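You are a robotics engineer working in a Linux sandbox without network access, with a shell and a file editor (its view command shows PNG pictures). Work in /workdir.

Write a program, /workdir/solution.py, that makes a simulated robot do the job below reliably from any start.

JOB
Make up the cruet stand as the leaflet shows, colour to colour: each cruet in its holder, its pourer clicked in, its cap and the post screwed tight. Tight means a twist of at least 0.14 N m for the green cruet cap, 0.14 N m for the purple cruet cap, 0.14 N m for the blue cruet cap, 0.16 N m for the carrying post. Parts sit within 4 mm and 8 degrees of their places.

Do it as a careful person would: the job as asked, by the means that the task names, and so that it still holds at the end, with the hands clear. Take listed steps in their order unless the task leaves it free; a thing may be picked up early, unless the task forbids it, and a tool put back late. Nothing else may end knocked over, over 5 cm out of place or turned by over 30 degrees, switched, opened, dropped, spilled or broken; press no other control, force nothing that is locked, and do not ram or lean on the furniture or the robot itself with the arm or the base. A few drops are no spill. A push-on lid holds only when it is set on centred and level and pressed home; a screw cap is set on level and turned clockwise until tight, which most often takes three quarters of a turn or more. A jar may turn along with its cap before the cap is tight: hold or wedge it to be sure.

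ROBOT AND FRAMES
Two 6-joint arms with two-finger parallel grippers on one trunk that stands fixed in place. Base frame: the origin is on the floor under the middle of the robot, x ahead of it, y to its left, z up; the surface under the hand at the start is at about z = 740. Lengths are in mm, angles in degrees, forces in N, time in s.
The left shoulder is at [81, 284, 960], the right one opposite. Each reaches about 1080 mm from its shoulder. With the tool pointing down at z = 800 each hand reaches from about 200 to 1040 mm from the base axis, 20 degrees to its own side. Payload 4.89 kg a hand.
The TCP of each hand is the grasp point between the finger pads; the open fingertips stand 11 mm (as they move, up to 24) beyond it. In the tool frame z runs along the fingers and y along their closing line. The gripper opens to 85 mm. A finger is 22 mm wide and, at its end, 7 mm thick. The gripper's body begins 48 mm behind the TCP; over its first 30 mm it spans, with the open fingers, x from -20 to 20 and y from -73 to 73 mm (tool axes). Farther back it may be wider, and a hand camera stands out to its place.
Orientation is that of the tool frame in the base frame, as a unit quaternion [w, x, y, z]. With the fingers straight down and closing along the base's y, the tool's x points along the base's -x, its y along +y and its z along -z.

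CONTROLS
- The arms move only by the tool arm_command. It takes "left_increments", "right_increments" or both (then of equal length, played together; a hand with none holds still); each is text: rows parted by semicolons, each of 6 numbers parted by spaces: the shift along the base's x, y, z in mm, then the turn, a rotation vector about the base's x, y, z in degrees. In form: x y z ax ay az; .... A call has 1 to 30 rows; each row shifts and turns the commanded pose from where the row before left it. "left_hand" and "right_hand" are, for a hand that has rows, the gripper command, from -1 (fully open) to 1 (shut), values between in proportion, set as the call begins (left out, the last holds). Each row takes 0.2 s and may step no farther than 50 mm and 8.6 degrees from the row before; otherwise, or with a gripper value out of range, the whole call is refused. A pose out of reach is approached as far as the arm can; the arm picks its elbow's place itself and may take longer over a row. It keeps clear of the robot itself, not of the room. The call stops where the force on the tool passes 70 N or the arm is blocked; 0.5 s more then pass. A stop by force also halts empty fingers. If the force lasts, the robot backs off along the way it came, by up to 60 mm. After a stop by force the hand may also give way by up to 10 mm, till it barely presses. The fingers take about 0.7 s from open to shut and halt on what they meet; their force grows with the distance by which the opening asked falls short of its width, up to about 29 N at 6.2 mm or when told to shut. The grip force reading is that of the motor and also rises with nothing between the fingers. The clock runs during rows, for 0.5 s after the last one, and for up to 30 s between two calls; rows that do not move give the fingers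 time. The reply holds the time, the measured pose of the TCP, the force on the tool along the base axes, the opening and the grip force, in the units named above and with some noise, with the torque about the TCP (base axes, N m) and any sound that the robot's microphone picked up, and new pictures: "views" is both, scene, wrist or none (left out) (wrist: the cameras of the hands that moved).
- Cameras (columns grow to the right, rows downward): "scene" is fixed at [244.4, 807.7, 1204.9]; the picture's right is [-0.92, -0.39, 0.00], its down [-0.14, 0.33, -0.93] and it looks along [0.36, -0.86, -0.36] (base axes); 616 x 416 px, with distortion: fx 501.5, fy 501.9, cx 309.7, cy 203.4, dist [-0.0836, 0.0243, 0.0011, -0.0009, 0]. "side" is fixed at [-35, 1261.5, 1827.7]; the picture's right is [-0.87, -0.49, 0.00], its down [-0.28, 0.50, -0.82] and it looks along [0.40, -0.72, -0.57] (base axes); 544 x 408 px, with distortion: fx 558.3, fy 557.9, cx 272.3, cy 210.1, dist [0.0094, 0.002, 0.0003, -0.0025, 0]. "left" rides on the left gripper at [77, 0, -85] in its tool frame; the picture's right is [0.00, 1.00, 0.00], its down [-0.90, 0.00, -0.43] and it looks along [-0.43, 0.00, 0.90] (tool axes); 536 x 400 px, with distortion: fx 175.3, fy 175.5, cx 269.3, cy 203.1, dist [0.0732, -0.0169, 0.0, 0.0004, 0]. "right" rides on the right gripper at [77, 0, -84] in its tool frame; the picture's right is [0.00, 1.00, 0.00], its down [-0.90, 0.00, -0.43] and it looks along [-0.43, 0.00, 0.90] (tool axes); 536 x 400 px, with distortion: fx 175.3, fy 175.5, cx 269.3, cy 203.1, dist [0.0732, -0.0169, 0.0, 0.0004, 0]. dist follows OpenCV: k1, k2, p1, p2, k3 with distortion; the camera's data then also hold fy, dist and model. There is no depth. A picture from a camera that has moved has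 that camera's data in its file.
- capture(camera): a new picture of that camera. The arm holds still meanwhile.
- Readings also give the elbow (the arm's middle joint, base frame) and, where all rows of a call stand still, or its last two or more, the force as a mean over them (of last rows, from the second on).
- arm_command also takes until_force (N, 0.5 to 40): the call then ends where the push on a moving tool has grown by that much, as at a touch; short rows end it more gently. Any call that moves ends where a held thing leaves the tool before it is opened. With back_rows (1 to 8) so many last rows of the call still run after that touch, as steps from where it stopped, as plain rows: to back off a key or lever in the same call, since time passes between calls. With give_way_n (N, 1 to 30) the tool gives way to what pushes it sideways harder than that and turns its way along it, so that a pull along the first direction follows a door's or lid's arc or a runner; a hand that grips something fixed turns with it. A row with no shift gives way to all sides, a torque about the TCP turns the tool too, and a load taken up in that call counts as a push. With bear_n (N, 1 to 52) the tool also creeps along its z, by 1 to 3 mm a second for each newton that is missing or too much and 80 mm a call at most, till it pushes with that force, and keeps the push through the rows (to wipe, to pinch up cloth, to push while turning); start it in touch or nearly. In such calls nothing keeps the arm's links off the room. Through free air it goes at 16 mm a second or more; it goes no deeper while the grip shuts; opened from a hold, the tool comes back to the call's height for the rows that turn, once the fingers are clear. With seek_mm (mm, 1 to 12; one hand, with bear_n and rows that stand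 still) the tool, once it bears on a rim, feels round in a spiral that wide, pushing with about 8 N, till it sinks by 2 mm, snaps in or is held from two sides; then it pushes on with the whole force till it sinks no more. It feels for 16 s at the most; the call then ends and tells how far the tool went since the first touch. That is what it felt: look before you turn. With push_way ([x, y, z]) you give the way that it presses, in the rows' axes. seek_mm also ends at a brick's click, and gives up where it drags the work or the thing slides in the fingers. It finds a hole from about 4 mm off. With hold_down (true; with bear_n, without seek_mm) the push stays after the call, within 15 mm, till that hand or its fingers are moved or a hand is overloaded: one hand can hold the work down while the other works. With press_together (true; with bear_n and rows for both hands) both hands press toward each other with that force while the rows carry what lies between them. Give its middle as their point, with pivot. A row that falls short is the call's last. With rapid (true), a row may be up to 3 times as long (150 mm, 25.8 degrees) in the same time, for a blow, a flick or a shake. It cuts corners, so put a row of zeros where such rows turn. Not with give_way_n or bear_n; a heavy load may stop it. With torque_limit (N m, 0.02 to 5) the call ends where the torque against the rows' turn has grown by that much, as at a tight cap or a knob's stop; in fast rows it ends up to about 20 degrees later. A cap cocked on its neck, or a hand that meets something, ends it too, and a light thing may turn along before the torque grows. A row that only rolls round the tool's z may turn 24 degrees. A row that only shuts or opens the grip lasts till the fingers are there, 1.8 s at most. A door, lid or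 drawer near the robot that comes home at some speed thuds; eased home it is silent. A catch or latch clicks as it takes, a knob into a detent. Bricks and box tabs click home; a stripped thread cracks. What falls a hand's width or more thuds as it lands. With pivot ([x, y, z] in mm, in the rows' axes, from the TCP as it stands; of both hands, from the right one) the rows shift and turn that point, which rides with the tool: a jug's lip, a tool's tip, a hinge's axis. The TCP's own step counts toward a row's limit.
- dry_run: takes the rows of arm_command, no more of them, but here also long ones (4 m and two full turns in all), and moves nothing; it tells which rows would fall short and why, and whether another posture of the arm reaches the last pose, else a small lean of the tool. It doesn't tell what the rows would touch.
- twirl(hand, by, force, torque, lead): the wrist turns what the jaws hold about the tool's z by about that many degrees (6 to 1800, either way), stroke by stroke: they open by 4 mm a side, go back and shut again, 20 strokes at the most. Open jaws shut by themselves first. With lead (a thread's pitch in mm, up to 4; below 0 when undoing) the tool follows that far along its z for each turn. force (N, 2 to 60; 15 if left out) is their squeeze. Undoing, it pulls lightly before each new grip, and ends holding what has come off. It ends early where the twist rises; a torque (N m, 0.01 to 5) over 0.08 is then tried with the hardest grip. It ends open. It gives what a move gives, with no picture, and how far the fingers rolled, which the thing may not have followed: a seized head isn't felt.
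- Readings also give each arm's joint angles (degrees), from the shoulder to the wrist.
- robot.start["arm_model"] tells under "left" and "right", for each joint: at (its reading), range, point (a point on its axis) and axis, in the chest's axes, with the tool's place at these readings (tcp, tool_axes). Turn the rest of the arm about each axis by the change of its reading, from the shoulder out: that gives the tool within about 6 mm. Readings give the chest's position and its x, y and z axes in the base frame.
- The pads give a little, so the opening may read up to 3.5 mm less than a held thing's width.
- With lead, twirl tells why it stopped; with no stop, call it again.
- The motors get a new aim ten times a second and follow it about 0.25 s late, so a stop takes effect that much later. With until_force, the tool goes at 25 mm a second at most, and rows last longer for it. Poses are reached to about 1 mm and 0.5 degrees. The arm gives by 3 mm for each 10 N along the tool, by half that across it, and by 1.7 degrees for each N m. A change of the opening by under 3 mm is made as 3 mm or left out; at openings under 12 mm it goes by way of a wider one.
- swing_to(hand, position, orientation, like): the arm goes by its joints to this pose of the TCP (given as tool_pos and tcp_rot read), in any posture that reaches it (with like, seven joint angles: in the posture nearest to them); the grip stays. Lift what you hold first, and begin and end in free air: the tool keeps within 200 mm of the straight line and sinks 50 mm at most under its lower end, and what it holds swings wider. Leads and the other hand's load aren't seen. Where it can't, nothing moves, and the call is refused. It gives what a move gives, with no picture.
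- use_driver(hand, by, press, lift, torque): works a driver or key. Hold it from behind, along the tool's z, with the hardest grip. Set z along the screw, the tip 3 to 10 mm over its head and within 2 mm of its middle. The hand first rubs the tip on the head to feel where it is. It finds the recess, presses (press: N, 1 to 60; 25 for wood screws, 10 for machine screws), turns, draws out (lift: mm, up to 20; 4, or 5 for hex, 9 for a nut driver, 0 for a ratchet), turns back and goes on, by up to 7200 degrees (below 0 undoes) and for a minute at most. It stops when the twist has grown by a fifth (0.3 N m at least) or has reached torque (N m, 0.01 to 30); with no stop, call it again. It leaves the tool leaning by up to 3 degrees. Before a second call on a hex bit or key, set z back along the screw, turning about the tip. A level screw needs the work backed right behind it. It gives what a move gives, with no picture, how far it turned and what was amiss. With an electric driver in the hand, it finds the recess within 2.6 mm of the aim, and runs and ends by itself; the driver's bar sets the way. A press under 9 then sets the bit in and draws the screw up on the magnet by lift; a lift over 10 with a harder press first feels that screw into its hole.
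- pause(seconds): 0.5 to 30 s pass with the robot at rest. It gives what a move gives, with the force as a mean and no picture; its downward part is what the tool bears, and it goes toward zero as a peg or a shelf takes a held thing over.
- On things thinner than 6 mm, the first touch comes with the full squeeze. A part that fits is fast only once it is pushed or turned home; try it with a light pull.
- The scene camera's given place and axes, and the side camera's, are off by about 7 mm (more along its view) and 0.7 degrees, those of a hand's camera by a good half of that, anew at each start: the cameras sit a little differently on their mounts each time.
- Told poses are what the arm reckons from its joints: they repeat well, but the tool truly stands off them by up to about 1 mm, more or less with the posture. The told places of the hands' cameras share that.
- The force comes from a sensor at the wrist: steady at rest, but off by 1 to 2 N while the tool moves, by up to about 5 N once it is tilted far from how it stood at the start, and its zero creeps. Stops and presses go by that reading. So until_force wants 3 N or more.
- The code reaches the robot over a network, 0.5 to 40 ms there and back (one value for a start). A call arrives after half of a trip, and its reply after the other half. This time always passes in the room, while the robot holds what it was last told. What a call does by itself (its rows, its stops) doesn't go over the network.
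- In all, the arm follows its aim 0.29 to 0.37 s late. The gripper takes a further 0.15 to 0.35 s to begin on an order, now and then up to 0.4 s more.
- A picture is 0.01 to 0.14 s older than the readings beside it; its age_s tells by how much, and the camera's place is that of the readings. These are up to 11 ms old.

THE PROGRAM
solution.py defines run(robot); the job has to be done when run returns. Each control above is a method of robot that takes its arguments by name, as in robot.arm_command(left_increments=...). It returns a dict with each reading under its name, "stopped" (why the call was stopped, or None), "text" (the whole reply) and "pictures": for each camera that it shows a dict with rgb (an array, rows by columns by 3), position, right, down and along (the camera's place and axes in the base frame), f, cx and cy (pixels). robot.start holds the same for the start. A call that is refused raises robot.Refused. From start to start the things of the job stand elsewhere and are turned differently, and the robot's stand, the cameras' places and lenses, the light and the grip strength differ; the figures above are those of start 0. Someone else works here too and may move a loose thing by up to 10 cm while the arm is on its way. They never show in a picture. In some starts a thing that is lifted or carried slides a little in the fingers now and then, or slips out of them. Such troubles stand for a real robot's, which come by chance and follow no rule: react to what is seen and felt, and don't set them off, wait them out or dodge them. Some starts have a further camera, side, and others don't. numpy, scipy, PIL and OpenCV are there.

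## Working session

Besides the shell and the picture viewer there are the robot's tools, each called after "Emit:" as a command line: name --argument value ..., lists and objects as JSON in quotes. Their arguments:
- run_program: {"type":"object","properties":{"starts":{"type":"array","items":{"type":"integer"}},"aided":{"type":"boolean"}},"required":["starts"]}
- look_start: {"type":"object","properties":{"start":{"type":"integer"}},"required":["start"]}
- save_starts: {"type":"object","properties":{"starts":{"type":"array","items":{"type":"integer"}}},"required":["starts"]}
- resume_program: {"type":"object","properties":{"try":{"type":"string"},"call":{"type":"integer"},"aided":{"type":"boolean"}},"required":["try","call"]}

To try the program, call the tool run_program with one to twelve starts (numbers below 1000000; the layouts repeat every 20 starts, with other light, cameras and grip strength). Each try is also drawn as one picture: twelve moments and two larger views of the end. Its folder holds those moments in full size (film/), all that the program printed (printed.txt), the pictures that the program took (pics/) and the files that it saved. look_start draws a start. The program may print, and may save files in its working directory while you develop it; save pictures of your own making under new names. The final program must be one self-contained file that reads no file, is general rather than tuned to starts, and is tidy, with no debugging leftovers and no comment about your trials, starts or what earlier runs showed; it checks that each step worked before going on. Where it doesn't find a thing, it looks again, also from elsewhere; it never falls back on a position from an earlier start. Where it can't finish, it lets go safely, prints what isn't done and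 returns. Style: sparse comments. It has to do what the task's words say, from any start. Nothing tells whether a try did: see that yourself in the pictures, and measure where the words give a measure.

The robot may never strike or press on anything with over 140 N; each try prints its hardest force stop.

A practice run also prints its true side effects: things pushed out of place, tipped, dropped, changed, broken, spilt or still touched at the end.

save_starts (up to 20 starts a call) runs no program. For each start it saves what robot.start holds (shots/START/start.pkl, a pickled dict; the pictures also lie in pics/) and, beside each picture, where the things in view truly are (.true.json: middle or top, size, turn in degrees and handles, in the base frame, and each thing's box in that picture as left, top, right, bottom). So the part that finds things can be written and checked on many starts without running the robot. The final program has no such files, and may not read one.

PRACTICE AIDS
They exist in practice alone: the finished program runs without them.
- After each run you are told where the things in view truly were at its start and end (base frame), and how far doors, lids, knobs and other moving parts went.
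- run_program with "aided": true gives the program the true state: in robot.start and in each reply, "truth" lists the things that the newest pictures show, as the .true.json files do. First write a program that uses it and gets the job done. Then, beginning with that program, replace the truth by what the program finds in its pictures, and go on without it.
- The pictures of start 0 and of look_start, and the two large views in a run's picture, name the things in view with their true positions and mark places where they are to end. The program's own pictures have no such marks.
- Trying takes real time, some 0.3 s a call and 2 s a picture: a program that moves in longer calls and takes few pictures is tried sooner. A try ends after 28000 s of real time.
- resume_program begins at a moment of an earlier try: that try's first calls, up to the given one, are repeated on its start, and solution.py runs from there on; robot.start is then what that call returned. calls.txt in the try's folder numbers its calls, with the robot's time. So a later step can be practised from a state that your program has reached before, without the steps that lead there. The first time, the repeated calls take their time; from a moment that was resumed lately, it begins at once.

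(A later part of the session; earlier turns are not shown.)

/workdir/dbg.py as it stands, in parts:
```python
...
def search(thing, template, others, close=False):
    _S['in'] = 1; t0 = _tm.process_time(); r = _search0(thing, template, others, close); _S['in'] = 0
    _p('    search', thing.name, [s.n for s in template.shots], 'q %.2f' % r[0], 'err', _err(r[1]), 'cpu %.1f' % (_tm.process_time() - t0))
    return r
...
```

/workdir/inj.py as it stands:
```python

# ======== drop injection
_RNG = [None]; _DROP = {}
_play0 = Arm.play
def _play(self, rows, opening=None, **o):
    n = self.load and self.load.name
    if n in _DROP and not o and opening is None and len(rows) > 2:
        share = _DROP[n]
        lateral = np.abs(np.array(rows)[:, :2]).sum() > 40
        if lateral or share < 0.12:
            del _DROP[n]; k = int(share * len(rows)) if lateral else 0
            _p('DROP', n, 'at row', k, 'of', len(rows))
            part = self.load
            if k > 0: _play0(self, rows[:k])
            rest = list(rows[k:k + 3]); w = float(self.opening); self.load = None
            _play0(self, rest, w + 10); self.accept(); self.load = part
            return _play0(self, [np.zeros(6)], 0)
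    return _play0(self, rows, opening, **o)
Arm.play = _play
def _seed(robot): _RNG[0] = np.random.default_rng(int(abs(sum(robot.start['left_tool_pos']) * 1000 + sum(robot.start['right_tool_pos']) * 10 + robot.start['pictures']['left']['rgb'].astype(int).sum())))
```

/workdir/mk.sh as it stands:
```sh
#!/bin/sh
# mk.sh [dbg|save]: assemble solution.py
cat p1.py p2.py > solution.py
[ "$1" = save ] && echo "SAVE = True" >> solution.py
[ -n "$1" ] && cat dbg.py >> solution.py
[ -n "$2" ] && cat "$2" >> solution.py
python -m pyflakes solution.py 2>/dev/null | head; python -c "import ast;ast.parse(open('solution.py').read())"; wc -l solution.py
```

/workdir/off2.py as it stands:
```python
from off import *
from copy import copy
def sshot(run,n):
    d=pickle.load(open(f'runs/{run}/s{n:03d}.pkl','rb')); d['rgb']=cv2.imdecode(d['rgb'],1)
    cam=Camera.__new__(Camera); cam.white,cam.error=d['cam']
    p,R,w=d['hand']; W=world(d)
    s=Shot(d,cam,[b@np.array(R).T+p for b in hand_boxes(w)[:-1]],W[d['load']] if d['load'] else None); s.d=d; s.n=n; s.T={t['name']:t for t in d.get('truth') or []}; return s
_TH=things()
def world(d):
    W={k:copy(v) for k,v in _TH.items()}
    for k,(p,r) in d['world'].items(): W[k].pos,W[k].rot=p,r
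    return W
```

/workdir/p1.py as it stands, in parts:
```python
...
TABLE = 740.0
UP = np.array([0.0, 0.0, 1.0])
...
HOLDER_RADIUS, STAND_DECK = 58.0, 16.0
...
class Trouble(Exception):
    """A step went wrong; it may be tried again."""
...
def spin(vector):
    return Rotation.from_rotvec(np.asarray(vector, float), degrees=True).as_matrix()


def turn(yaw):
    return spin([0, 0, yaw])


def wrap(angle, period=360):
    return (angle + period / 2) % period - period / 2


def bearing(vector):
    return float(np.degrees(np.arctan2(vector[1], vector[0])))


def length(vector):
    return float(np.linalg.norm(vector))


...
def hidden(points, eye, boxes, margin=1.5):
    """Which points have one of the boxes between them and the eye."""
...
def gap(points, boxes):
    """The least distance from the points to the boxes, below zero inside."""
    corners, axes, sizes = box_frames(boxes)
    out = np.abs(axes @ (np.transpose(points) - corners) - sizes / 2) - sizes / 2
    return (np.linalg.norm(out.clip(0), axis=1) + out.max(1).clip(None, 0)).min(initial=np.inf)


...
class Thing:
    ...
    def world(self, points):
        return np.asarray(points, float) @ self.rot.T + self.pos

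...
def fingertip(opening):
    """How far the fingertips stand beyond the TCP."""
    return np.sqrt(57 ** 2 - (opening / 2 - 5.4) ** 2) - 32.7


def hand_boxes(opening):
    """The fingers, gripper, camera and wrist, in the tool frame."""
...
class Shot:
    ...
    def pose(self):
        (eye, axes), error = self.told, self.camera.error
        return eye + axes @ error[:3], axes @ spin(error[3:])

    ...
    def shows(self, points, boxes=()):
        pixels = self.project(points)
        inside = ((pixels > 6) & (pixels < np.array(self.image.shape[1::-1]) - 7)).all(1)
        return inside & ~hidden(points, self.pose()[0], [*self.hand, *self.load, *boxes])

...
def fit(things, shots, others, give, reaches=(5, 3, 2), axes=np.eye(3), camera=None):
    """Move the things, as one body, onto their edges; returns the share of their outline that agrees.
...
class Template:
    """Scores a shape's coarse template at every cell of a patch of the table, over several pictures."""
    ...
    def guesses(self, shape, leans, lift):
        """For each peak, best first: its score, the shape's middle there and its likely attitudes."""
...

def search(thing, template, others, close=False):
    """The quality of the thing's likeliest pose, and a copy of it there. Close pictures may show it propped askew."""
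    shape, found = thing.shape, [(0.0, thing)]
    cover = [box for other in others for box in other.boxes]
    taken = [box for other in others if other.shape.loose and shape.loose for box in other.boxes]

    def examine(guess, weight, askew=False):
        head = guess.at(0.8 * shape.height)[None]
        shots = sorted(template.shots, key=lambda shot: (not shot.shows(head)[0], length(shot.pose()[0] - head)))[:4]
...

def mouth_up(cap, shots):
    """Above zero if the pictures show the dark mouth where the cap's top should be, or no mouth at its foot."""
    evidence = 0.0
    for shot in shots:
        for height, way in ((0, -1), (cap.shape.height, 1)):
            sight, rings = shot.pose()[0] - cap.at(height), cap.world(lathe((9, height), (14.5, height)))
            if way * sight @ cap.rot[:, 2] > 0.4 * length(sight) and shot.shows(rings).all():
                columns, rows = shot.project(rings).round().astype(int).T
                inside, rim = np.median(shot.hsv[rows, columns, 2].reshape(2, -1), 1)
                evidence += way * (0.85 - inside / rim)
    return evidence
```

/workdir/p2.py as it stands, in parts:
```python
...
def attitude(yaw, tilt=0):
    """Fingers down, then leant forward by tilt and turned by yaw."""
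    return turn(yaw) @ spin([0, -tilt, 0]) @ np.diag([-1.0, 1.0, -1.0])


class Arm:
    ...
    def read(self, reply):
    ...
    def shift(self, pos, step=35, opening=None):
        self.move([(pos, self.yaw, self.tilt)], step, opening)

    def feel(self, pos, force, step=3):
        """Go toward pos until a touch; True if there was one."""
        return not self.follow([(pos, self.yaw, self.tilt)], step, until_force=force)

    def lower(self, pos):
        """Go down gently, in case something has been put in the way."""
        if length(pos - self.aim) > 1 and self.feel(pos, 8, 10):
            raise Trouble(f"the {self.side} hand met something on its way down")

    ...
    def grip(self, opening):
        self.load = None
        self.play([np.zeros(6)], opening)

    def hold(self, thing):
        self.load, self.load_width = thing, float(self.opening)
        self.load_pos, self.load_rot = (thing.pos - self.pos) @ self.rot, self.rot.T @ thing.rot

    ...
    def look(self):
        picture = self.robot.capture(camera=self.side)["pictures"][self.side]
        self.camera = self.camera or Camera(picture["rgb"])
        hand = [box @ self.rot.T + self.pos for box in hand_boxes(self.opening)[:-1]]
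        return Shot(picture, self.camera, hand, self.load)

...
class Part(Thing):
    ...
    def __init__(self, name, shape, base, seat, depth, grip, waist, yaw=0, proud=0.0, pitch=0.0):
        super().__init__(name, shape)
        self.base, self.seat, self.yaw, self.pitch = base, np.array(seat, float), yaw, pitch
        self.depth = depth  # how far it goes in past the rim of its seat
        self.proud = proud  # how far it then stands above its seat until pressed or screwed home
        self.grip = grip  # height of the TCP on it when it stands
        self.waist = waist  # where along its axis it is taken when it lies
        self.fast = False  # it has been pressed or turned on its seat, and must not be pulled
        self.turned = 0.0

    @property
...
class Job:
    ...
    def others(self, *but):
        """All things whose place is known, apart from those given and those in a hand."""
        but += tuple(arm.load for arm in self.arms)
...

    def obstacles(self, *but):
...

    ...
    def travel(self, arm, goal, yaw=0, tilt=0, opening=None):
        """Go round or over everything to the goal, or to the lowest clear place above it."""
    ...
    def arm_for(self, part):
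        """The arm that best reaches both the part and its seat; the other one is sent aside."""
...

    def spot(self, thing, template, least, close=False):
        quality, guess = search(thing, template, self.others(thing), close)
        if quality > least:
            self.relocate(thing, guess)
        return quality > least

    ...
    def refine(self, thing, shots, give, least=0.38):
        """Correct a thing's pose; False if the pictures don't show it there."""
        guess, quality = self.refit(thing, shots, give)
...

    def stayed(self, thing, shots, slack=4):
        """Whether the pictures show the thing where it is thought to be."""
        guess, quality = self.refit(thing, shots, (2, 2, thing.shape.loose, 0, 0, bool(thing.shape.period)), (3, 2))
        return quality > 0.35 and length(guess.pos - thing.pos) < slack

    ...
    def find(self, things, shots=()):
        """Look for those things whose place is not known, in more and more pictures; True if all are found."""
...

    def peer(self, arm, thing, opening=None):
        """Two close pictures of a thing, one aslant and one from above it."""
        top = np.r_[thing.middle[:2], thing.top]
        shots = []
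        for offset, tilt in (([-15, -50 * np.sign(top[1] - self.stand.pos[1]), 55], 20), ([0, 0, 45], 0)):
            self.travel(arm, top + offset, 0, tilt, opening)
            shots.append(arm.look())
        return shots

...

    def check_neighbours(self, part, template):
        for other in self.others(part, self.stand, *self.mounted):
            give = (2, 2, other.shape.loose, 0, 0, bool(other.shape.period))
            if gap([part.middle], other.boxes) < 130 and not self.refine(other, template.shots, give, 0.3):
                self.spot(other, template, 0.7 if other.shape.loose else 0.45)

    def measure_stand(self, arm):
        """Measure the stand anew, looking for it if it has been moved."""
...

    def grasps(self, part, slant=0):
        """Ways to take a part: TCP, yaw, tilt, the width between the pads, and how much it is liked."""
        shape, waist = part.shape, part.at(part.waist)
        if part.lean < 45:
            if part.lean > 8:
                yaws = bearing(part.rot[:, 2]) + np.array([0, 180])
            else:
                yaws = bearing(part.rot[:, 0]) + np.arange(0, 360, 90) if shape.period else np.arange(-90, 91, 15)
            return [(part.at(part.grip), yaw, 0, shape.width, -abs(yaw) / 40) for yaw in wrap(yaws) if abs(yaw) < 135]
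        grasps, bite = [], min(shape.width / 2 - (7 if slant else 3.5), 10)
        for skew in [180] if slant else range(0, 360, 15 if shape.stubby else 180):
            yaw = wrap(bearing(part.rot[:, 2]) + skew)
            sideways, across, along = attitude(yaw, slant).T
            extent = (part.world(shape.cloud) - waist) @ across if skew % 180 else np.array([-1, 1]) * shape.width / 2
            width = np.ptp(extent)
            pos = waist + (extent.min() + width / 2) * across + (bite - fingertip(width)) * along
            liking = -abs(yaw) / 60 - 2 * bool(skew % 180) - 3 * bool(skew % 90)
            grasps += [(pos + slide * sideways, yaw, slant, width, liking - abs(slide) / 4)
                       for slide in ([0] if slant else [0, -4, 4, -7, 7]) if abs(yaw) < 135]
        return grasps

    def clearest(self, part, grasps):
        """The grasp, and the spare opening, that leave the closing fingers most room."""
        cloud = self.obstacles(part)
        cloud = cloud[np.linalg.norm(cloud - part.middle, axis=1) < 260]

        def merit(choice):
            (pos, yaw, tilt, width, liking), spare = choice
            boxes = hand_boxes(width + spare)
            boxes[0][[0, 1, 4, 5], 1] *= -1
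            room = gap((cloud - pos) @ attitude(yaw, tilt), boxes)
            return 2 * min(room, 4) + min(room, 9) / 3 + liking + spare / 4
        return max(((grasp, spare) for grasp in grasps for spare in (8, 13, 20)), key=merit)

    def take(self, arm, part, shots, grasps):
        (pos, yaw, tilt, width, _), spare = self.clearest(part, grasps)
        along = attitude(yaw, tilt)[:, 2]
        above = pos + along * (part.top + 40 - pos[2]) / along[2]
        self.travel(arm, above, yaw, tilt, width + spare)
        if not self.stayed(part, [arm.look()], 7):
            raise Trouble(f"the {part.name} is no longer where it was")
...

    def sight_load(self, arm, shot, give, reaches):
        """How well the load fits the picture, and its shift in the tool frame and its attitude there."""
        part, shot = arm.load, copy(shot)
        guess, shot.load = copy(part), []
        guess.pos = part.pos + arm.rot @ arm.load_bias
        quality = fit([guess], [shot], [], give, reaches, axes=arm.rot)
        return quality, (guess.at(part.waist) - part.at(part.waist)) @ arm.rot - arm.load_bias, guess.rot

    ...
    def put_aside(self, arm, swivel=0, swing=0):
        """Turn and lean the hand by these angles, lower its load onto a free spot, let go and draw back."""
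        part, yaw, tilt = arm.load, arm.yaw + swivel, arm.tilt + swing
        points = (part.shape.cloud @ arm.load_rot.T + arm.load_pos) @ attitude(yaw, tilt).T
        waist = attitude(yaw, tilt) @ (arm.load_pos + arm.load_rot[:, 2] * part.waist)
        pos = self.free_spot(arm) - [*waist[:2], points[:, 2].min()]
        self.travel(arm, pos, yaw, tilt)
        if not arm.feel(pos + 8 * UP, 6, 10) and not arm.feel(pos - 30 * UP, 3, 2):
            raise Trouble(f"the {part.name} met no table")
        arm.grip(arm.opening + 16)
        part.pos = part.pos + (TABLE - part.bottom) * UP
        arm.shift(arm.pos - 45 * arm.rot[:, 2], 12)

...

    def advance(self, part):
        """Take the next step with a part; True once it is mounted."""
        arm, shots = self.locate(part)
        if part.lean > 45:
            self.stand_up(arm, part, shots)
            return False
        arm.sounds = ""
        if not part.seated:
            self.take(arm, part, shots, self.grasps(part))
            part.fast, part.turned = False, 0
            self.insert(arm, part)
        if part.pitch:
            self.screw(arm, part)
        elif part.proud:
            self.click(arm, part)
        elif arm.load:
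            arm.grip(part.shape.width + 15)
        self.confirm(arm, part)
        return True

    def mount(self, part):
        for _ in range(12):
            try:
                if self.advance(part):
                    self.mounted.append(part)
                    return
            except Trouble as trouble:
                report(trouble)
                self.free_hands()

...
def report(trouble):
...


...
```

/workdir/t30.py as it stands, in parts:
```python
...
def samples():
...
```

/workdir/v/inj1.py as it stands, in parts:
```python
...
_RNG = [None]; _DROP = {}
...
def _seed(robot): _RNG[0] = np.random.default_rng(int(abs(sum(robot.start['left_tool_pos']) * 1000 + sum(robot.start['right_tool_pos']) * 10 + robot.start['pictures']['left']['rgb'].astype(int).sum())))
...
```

```bash
cd /workdir && awk '/DROP green pourer/{f=1} /MOUNT purple pourer/{f=0} f' runs/019_start225/log.txt | grep -v -E "fit (blue|purple|orange|cream|green cap|post|stand|green cruet)" | cut -c1-150 | head -60; grep -h -A14 "DROP post" runs/019_start22[0135]/log.txt | grep -E "DROP|TRUTH carry|search post|took|TROUBLE" | cut -c1-140
```

```text
 301.2 DROP green pourer at row 5 of 15
 304.1    TRUTH green pourer [705.0, -120.0, 908.0] -> [811.0, -294.0, 757.0] 66
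 304.1    TRUTH purple cruet cap [800.0, -333.0, 764.0] -> [802.0, -341.0, 764.0] 0
 304.1     heard: thud, thud
 306.9 TROUBLE the green pourer left the fingers call 188
 315.1     search green pourer [54, 55] q 0.00 err [-36.8  60.1  17.5] tilt 115/90 cpu 0.8
 319.3     search green pourer [56, 57] q 0.00 err [-113.4  220.     1.5] tilt 0/90 cpu 0.8
 344.8     search green pourer [58, 59, 60, 61] q 0.79 err [-0.9  1.7 -1.7] tilt 64/90 cpu 0.7
 358.2     search green pourer [62, 63] q 0.59 err [ 1.1  0.2 -1.1] tilt 128/90 cpu 1.7
 362.8       fit green pourer [64] q 0.62 moved [-0.6  0.3 -0.1] rot [0. 0. 0.] err [ 0.5  0.6 -1.2] tilt 128/90
 366.6   feel False at [ 820.2 -293.2  771.7] from goal [ 1.7 -1.3  1. ] F [ 0.1  0.4 -0.1]
 366.6       fit green pourer [65] q 0.00 moved [0. 0. 0.] rot [0. 0. 0.] err [ 1.1  0.2 -1.1] tilt 128/90
 366.6 TROUBLE the green pourer is no longer where it was call 222
 372.3     off [ 1.8 -1.5  0.8] at [ 805.9 -244.3  824.5]
 377.5     search green pourer [66, 67] q 0.64 err [-1.8  3.8 -0.9] tilt 89/90 cpu 1.6
 382.7       fit green pourer [68] q 0.46 moved [-1.4 -0.3 -0. ] rot [0. 0. 0.] err [-3.3  3.5 -0.9] tilt 89/90
 386.5   feel False at [ 817.9 -294.   769.9] from goal [-0.4 -0.1 -0.1] F [-0.4  0.5 -0.4]
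 386.5       fit green pourer [69] q 0.54 moved [-1.8  0.7 -0.2] rot [0. 0. 0.] err [-3.7  4.5 -1.2] tilt 89/90
 386.5       fit green pourer [66, 67, 69] q 0.53 moved [-0.2 -0.   0.2] rot [0. 0. 0.] err [-2.   3.8 -0.8] tilt 89/90
 389.5 TROUBLE the fingers did not close on the green pourer call 238
 398.5     search green pourer [70, 71] q 0.61 err [-0.   3.2 -3.6] tilt 128/90 cpu 1.7
 403.2       fit green pourer [72] q 0.50 moved [-1.3 -0.  -0.1] rot [0. 0. 0.] err [-1.3  3.2 -3.7] tilt 128/90
 406.9   feel False at [ 818.7 -290.8  769. ] from goal [ 0.1 -0.2  0.7] F [ 0.1  0.2 -0.5]
 406.9       fit green pourer [73] q 0.00 moved [0. 0. 0.] rot [0. 0. 0.] err [-0.   3.2 -3.6] tilt 128/90
 406.9 TROUBLE the green pourer is no longer where it was call 250
 415.4     search green pourer [74, 75] q 0.68 err [ 1.7  0.7 -0.6] tilt 89/90 cpu 0.4
 418.9       fit green pourer [76] q 0.93 moved [-0.6 -0.5  0.1] rot [0. 0. 0.] err [ 1.1  0.1 -0.6] tilt 89/90
 422.7   feel False at [ 819.4 -292.2  770.3] from goal [ 0.9 -0.3  0.3] F [ 0.3  0.  -0.4]
 422.7       fit green pourer [77] q 0.00 moved [0. 0. 0.] rot [0. 0. 0.] err [ 1.7  0.7 -0.6] tilt 89/90
 422.7 TROUBLE the green pourer is no longer where it was call 262
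 431.3     search green pourer [78, 79] q 0.70 err [ 2.2  0.3 -1. ] tilt 89/90 cpu 0.4
 434.9       fit green pourer [80] q 0.83 moved [-0.6 -0.1  0. ] rot [0. 0. 0.] err [ 1.6  0.2 -1. ] tilt 89/90
 438.7   feel False at [ 819.8 -292.4  770. ] from goal [ 0.8 -0.2  0.4] F [0.3 0.2 0. ]
 438.7       fit green pourer [81] q 0.00 moved [0. 0. 0.] rot [0. 0. 0.] err [ 2.2  0.3 -1. ] tilt 89/90
 438.7 TROUBLE the green pourer is no longer where it was call 274
 447.3     search green pourer [82, 83] q 0.74 err [ 1.8  0.7 -0.4] tilt 89/90 cpu 0.3
 450.7       fit green pourer [84] q 0.89 moved [-0.8 -0.1  0. ] rot [0. 0. 0.] err [ 1.   0.7 -0.4] tilt 89/90
 454.5   feel False at [ 818.7 -292.1  769.9] from goal [ 0.1 -0.3 -0.3] F [-0.2  0.5  0. ]
 454.5       fit green pourer [85] q 0.00 moved [0. 0. 0.] rot [0. 0. 0.] err [ 1.8  0.7 -0.4] tilt 89/90
 454.5 TROUBLE the green pourer is no longer where it was call 286
 463.1     search green pourer [86, 87] q 0.64 err [ 1.8  0.8 -0.6] tilt 89/90 cpu 1.7
 469.6       fit green pourer [88] q 0.69 moved [-1.2  0.5  0.2] rot [0. 0. 0.] err [ 0.6  1.3 -0.4] tilt 89/90
 473.4   feel False at [ 817.3 -292.2  769.8] from goal [-1.4 -0.5 -0.2] F [-0.1 -0.5 -0.3]
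 473.4       fit green pourer [89] q 0.52 moved [-1.4  0.6  0.7] rot [0. 0. 0.] err [0.4 1.4 0.2] tilt 89/90
 473.4       fit green pourer [86, 87, 89] q 0.61 moved [-1.1  0.3  1.1] rot [0. 0. 0.] err [0.7 1.1 0.5] tilt 89/90
 475.3    TRUTH green pourer [818.0, -293.0, 755.0] -> [820.0, -297.0, 756.0] 93
 475.3       fit-held green pourer [90] q 0.00 moved [0. 0. 0.] rot [0. 0. 0.] err [-2.7  4.5 -0.5] tilt 89/93
 475.3   took green pourer right yaw 115 tilt 0 w 24.4 load [-10.   10.3  14.3] call 300
 484.7   feel False at [ 521.  -152.3  773.6] from goal [-1.8 -1.2 -0.1] F [-0.6  0.2 -0.6]
 486.4   feel True at [ 521.3 -152.3  765.6] from goal [-1.5 -1.2 29.9] F [-0.1 -0.1 -0.2]
 495.9     search green pourer [91, 92] q 0.86 err [-0.1  0.6 -0.1] tilt 90/90 cpu 0.4
 500.9       fit green pourer [93] q 0.78 moved [ 0.1 -0.8 -0.5] rot [0. 0. 0.] err [ 0.  -0.2 -0.6] tilt 90/90
 503.8   feel False at [ 517.4 -167.1  767.4] from goal [-0.5  0.2  0.5] F [-1.4  0.6 -1.7]
 503.8       fit green pourer [94] q 0.66 moved [ 0.1 -0.4 -0.8] rot [0. 0. 0.] err [ 0.   0.2 -0.9] tilt 90/90
 503.8       fit green pourer [91, 92, 94] q 0.77 moved [ 0.3 -0.  -0.6] rot [0. 0. 0.] err [ 0.2  0.6 -0.8] tilt 90/90
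 505.3       fit-held green pourer [95] q 0.00 moved [0. 0. 0.] rot [0. 0. 0.] err [ 0.5  0.8 -0.8] tilt 90/90
 505.3   took green pourer right yaw 74 tilt 40 w 22.8 load [-9.5 -0.  29. ] call 319
 506.8       fit-held green pourer [96] q 0.98 moved [-0.1  0.   0.1] rot [0. 0. 0.] err [ 0.4  0.8 -0.6] tilt 89/90
 506.8       fit-held green pourer [96] q 0.97 moved [-0.1 -0.   0.1] rot [0. 0. 0.] err [ 0.4  0.8 -0.6] tilt 89/90
 506.8       fit-held green pourer [96] q 0.98 moved [-0.1  0.   0.2] rot [-0.  -0.2 -0. ] err [ 0.5  0.9 -0.6] tilt 90/90
1276.2 DROP post at row 0 of 3
1280.7 TROUBLE the post left the fingers call 737
1288.4     search post [199, 200] q 0.84 err [-2.5 -1.5  0.8] tilt 0/0 cpu 0.2
1294.9   took post left yaw 0 tilt 0 w 31.6 load [ -1.   -0.4 182.1] call 751
1033.5 DROP post at row 6 of 23
1036.6    TRUTH carrying post [703.0, 207.0, 884.0] -> [700.0, 198.0, 839.0] 0
1039.3 TROUBLE the post left the fingers call 558
1047.1     search post [143, 144] q 0.80 err [-0.8 -1.1  0.8] tilt 0/0 cpu 0.1
1053.0     search post [145, 146] q 0.82 err [-0.2 -0.5  0.6] tilt 0/0 cpu 0.2
1060.8   took post left yaw 0 tilt 0 w 31.7 load [ -0.9  -0.2 181.5] call 578
1912.0 DROP post at row 0 of 3
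1916.3 TROUBLE the post left the fingers call 1037
1924.3     search post [278, 279] q 0.80 err [-1.6 -0.7  0.5] tilt 0/0 cpu 0.1
1932.4   took post left yaw 0 tilt 0 w 31.9 load [ -0.1   0.2 181.2] call 1051
1299.7 DROP post at row 0 of 3
1304.0 TROUBLE the post left the fingers call 726
1311.8     search post [193, 194] q 0.81 err [-0.   1.2  0.2] tilt 0/0 cpu 0.2
1319.7   took post left yaw 0 tilt 0 w 31.5 load [  1.6  -0.2 181.8] call 740
```

```bash
cd /workdir && python - <<'E'
def rep(a,b):
    global s
    assert s.count(a)==1,a
    s=s.replace(a,b)
s=open('p1.py').read()
old=s[s.index("def search("):s.index("def mouth_up")]
new='''def search(thing, template, others, thorough=False):
    """The quality of the thing's likeliest pose, and a copy of it there. A thorough search tries every lean."""
    shape, found = thing.shape, [(0.0, thing)]
    cover = [box for other in others for box in other.boxes]
    taken = [box for other in others if other.shape.loose and shape.loose for box in other.boxes]

    def examine(guess, weight, askew=False):
        head = guess.at(0.8 * shape.height)[None]
        shots = sorted(template.shots, key=lambda shot: (not shot.shows(head)[0], length(shot.pose()[0] - head)))[:4]
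        fallen, square = guess.lean > 10, bool(shape.period)
        tipping = 8 * (askew and fallen)
        give = 6, 6, 4 * shape.loose, 2 * tipping * square, tipping, 25 * (fallen or square)
        quality = fit([guess], shots, others, give, (8, 5, 3, 2) if askew else (5, 3, 2), turn(bearing(guess.rot[:, 2])))
        doubt = 0.04 * (abs(wrap(guess.lean, 90)) > 5)
        if askew:
            doubt = 0.07 + np.mean([hidden(guess.world(shape.cloud), shot.pose()[0], cover, 0) for shot in shots]) / 2
        if guess.bottom > TABLE - 6:
            found.append((weight * quality - doubt, guess))

    def scan(leans, lift, askew=False):
        peaks = (peak for peak in template.guesses(shape, leans, lift) if gap([peak[1]], taken) > 3)
        for score, middle, rots in islice(peaks, 1 + shape.stubby if askew else 3):
            for rot, roll in product(rots, (0, 30, 60) if askew and shape.period else (0,)):
                guess = copy(thing)
                guess.pos, guess.rot = middle - rot[:, 2] * shape.height / 2, rot @ turn(roll)
                examine(guess, min(1, score / 0.35), askew)

    lifts = [2, STAND_DECK]
    if thing.pos is not None:
        examine(copy(thing), 1)
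        lifts += [thing.bottom - TABLE] * int(thing.bottom > TABLE + 30)
    scan((0,), 2 * shape.loose)
    if shape.loose:
        scan(shape.leans, 2)
    if thorough and max(quality for quality, _ in found) < 0.75:
        for lean, lift in product(range(0, 140, 22), lifts):
            scan((lean,), lift, askew=True)
    return max(found, key=lambda pair: pair[0])


'''
s=s.replace(old,new); open('p1.py','w').write(s)

s=open('p2.py').read()
rep('''    def spot(self, thing, template, least, close=False):
        quality, guess = search(thing, template, self.others(thing), close)''','''    def spot(self, thing, template, least, thorough=False):
        quality, guess = search(thing, template, self.others(thing), thorough)''')
old=s[s.index("    def peer("):s.index("    def check_neighbours")]
new='''    def peer(self, arm, thing, opening=None, all_round=False):
        """Close pictures of a thing: aslant, perhaps also from either side, and at last from above it."""
        top, shots = np.r_[thing.middle[:2], thing.top], []
        views = [(0, -50 * np.sign(top[1] - self.stand.pos[1]))] + [(80, 0), (-80, 0)] * all_round
        for yaw, aside in views:
            self.travel(arm, top + turn(yaw) @ [-15, aside, 55], yaw, 20, opening)
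            shots.append(arm.look())
        self.travel(arm, top + 45 * UP, opening=opening)
        return shots + [arm.look()]

    def locate(self, part, unsure):
        """Go to a part and measure it closely; returns the arm and its pictures."""
        misses = 0
        for _ in range(7):
            if not self.find([part]):
                raise Trouble(f"the {part.name} is nowhere to be seen")
            arm, expected, axis = self.arm_for(part), part.middle, part.rot[:, 2]
            if self.stand_seen_by is not arm:
                self.measure_stand(arm)
            shots = self.peer(arm, part, min(part.shape.width + 24, 70), unsure)
            template = Template(shots, expected, (150, 150), 2.5)
            if self.spot(part, template, 0.35 if unsure and part in self.cruets else 0.45, unsure):
                if part in self.caps and mouth_up(part, shots) > 0.05 * axis @ part.rot[:, 2]:
                    part.pos, part.rot = part.at(part.shape.height), part.rot @ spin([0, 180, 0])
                if length(part.middle - expected) < 25 and (unsure or axis @ part.rot[:, 2] > 0.9):
                    self.check_neighbours(part, template)
                    return arm, shots
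            elif unsure:
                misses += 1
                part.pos = part.pos if misses % 2 else None
            unsure = True
        raise Trouble(f"the {part.name} can't be made out")

'''
s=s.replace(old,new)
old=s[s.index("    def grasps("):s.index("    def sight_load")]
new='''    def grasps(self, part, slant=0):
        """Ways to take a part: TCP, yaw, tilt, the width between the pads, and how much it is liked."""
        shape, grasps, heading = part.shape, [], bearing(part.rot[:, 2])
        cloud, waist = part.world(shape.cloud), part.at(part.waist)
        if part.lean < 45:
            if part.lean > 8:
                yaws = heading + np.array([0, 180])
            else:
                yaws = bearing(part.rot[:, 0]) + np.arange(0, 360, 90) if shape.period else np.arange(-90, 91, 15)
            return [(part.at(part.grip), yaw, 0, max(np.ptp(cloud @ turn(yaw)[:, 1]), shape.width), -abs(yaw) / 40)
                    for yaw in wrap(yaws) if abs(yaw) < 135]
        bite = min(shape.width / 2 - (7 if slant else 3.5), 10)
        slides = [0] if slant else [0, -4, 4, -7, 7] + [-15, 15, -25, 25] * bool(shape.period)
        for skew in [180] if slant else range(0, 360, 15 if shape.stubby else 180):
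            yaw = wrap(heading + skew)
            sideways, across, along = attitude(yaw, slant).T
            extent = (cloud - waist) @ across
            width = max(np.ptp(extent), shape.width)
            pos = waist + (extent.min() + extent.max()) / 2 * across + (bite - fingertip(width)) * along
            liking = -abs(yaw) / 60 - 2 * bool(skew % 180) - 3 * bool(skew % 90)
            grasps += [(pos + slide * sideways, yaw, slant, width, liking - abs(slide) * 6 / shape.width)
                       for slide in slides if abs(yaw) < 135]
        return grasps

    def clearest(self, part, grasps):
        """The grasp, and the spare opening, that leave the closing fingers most room and haven't failed before."""
        cloud = self.obstacles(part)
        cloud = cloud[np.linalg.norm(cloud - part.middle, axis=1) < 260]

        def merit(choice):
            (pos, yaw, tilt, width, liking), spare = choice
            boxes = hand_boxes(width + spare)
            boxes[0][[0, 1, 4, 5], 1] *= -1
            room = gap((cloud - pos) @ attitude(yaw, tilt), boxes)
            failures = sum(length(pos - at) < 6 and abs(wrap(yaw - way, 180)) < 10 and abs(spare - extra) < 6
                           for at, way, extra in part.failed_grasps)
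            return 2 * min(room, 4) + min(room, 9) / 3 + liking + spare / 4 - 4 * failures
        return max(((grasp, spare) for grasp in grasps for spare in (8, 13, 20)), key=merit)

    def take(self, arm, part, shots, grasps):
        (pos, yaw, tilt, width, _), spare = self.clearest(part, grasps)
        along = attitude(yaw, tilt)[:, 2]
        above = pos + along * (part.top + 40 - pos[2]) / along[2]
        self.travel(arm, above, yaw, tilt, width + spare)
        self.expect(part, arm.look(), 7)
        part.failed_grasps.append((pos, yaw, spare))
        arm.lower(above)
        if arm.feel(pos, 4, 5):
            if length(arm.pos - pos) > 5:
                raise Trouble(f"the fingers met something at the {part.name}")
            arm.shift(arm.pos + 1.5 * UP)
        shot = arm.look()
        self.expect(part, shot, 5)
        self.refine(part, shots + [shot], (1, 1, 1, 0, 0, 0))
        arm.grip(0)
        if not part.shape.width - 3.5 < arm.opening < width + 3.5:
            arm.grip(width + spare)
            raise Trouble(f"the fingers did not close on the {part.name}")
        part.failed_grasps.clear()
        across = attitude(yaw, tilt)[:, 1]
        part.pos = part.pos - across * ((part.middle - arm.pos) @ across)
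        if part.shape.period and arm.opening < part.shape.width + 3:
            part.rot = part.rot @ turn(wrap(bearing(across @ part.rot), part.shape.period))
        arm.hold(part)
        arm.load_rot = attitude(yaw, tilt).T @ part.rot
        arm.load_bias = np.zeros(3)
        arm.load_bias = self.sight_load(arm, arm.look(), (1, 1, 2, 0, 0, 0), (3, 2))[1]

    def expect(self, part, shot, slack):
        """Make sure that a part is still where it was, as far as other things let the picture show it."""
        cover = [box for other in self.others(part) for box in other.boxes]
        covered = hidden(part.world(part.shape.cloud), shot.pose()[0], cover).mean()
        if covered < 0.5 and not self.stayed(part, [shot], slack):
            raise Trouble(f"the {part.name} is no longer where it was")

'''
s=s.replace(old,new)
rep("    def stayed(self, thing, shots, slack=4):","    def stayed(self, thing, shots, slack):")
rep("        self.turned = 0.0\n","        self.turned, self.failed_grasps = 0.0, []\n")
rep("not arm.feel(pos - 30 * UP, 3, 2)","not arm.feel(pos - 60 * UP, 3, 2.5)")
rep('''    def advance(self, part):
        """Take the next step with a part; True once it is mounted."""
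        arm, shots = self.locate(part)''','''    def advance(self, part, unsure):
        """Take the next step with a part; True once it is mounted."""
        arm, shots = self.locate(part, unsure)''')
rep('''        for _ in range(12):
            try:
                if self.advance(part):
                    self.mounted.append(part)
                    return
            except Trouble as trouble:
                report(trouble)
''','''        unsure = False
        for _ in range(12):
            try:
                if self.advance(part, unsure):
                    self.mounted.append(part)
                    return
                unsure = False
            except Trouble as trouble:
                report(trouble)
                unsure = True
''')
open('p2.py','w').write(s)
E
cat > t32.py <<'E'
# false positives: search for a part that is not in range
from t30 import *
def fp(a):
    run,name,ns,c,yaw,tilt=a; shots=[sshot(run,n) for n in ns]; W=world(shots[-1].d); out=[]
    rng=np.random.default_rng(ns[0]+int(run[-3:]))
    far=[t for k,t in W.items() if t.shape.loose and t.pos is not None and np.abs(t.middle-c)[:2].max()>200]
    if not far: return out
    t=far[rng.integers(len(far))]; t.pos=None
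    oth=[o for o in W.values() if o is not t and o.pos is not None]
    q,g=search(t,Template(shots,c,(150,150),2.5),oth,True)
    return [(t.name,round(q,2),run[-3:],ns[0],None if g.pos is None else g.middle.round(),round(g.lean))]
if __name__=='__main__':
    with Pool(2) as p: R=sum(p.map(fp,list(samples()),1),[])
    for kind in ('cruet','post','cap','pourer'): 
        r=sorted([x for x in R if x[0].endswith(kind)],key=lambda x:-x[1]); print(kind,len(r),*r[:4],sep='\n   ')
E
export OMP_NUM_THREADS=1; time timeout 280 python t30.py; time timeout 280 python t32.py
```

```text
cruet 33 of 35 q of good: [0.45 0.49 0.56]
    BAD 249 purple cruet 71 z 798 tilt 90: q 0.50 lean 90 e 9 cpu 6.5
    BAD 257 green cruet 87 z 798 tilt 90: q 0.49 lean 90 e 8 cpu 6.6
post 10 of 12 q of good: [0.59 0.67 0.81]
    BAD 249 post 53 z 765 tilt 84: q 0.53 lean 88 e 8 cpu 1.2
    BAD 250 post 53 z 762 tilt 85: q 0.66 lean 89 e 9 cpu 1.1
cap 12 of 12 q of good: [0.6  0.64 0.74]
pourer 22 of 22 q of good: [0.65 0.7  0.78]
cruet
   33
   ('purple cruet', 0.23, '240', 21, array([644.,  -0., 760.]), 90)
   ('purple cruet', 0.22, '257', 21, array([668., -48., 762.]), 90)
   ('purple cruet', 0.21, '246', 33, array([646., -60., 768.]), 90)
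   ('purple cruet', 0.21, '249', 21, array([ 704., -173.,  767.]), 90)
post
   8
   ('post', np.float32(0.5), '256', 83, array([628., -30., 758.]), 90)
   ('post', 0.4, '240', 77, array([547., 257., 761.]), 90)
   ('post', np.float32(0.26), '245', 68, array([ 756., -119.,  757.]), 90)
   ('post', np.float32(0.19), '252', 91, array([579.,  59., 761.]), 90)
cap
   29
   ('green cap', np.float64(0.37), '245', 88, array([958.,   7., 788.]), 118)
   ('green cap', np.float32(0.34), '243', 89, array([583.,  30., 765.]), 90)
   ('blue cap', 0.34, '247', 63, array([664., -70., 758.]), 90)
   ('green cap', 0.32, '246', 87, array([619.,  60., 761.]), 0)
pourer
   11
   ('green pourer', np.float64(0.33), '245', 78, array([705.,  45., 776.]), 137)
   ('green pourer', np.float64(0.21), '246', 77, array([652.,  73., 773.]), 43)
   ('green pourer', np.float32(0.18), '249', 93, array([ 748., -110.,  753.]), 90)
   ('purple pourer', np.float64(0.16), '254', 53, array([746.,  44., 771.]), 45)
real	2m32.611s
user	4m59.236s
sys	0m0.280s

real	2m21.756s
user	4m40.766s
sys	0m0.318s
```

```bash
cd /workdir && sed -i 's/    lifts = \[2, STAND_DECK\]/    lifts = [2, STAND_DECK, 34]/; s/int(thing.bottom > TABLE + 30)/int(thing.bottom > TABLE + 50)/' p1.py && export OMP_NUM_THREADS=1; time timeout 290 python t30.py; time timeout 280 python t32.py | grep -A2 -E "^(cruet|cap|pourer)"
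```

```text
cruet 35 of 35 q of good: [0.45 0.49 0.56]
post 9 of 12 q of good: [0.67 0.76 0.82]
    BAD 246 post 57 z 812 tilt 48: q 0.68 lean 52 e 7 cpu 1.9
    BAD 249 post 53 z 765 tilt 84: q 0.53 lean 88 e 8 cpu 1.6
    BAD 250 post 53 z 762 tilt 85: q 0.66 lean 89 e 9 cpu 1.5
cap 12 of 12 q of good: [0.6  0.64 0.74]
pourer 22 of 22 q of good: [0.65 0.7  0.78]
cruet
   33
   ('purple cruet', 0.23, '240', 21, array([644.,  -0., 760.]), 90)
--
cap
   29
   ('green cap', np.float64(0.37), '245', 88, array([958.,   7., 788.]), 118)
--
pourer
   11
   ('green pourer', np.float64(0.4), '245', 78, array([693.,  45., 788.]), 67)
real	3m46.163s
user	7m27.318s
sys	0m0.298s

real	3m43.354s
user	7m20.967s
sys	0m0.280s
```

```bash
cd /workdir && sed -i 's/close=False/thorough=False/; s/others, close)/others, thorough)/' dbg.py && cat inj.py > v/inj1.py; cat >> v/inj1.py <<'E'
_run1 = run
def run(robot):
    _seed(robot); g = _RNG[0]
    for n in g.choice(['blue cruet', 'green cruet', 'purple cruet'], 2, replace=False): _DROP[str(n)] = g.uniform(0.2, 0.6)
    _DROP['post'] = g.uniform(0.25, 0.55)
    for n in g.choice(['blue', 'green', 'purple'], 2, replace=False): _DROP[str(n) + ' cap'] = g.uniform(0.1, 0.45)
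    _DROP[str(g.choice(['blue', 'green', 'purple'])) + ' pourer'] = g.uniform(0.05, 0.45)
    _run1(robot)
E
./mk.sh save v/inj1.py
```

```text
1367 solution.py
```

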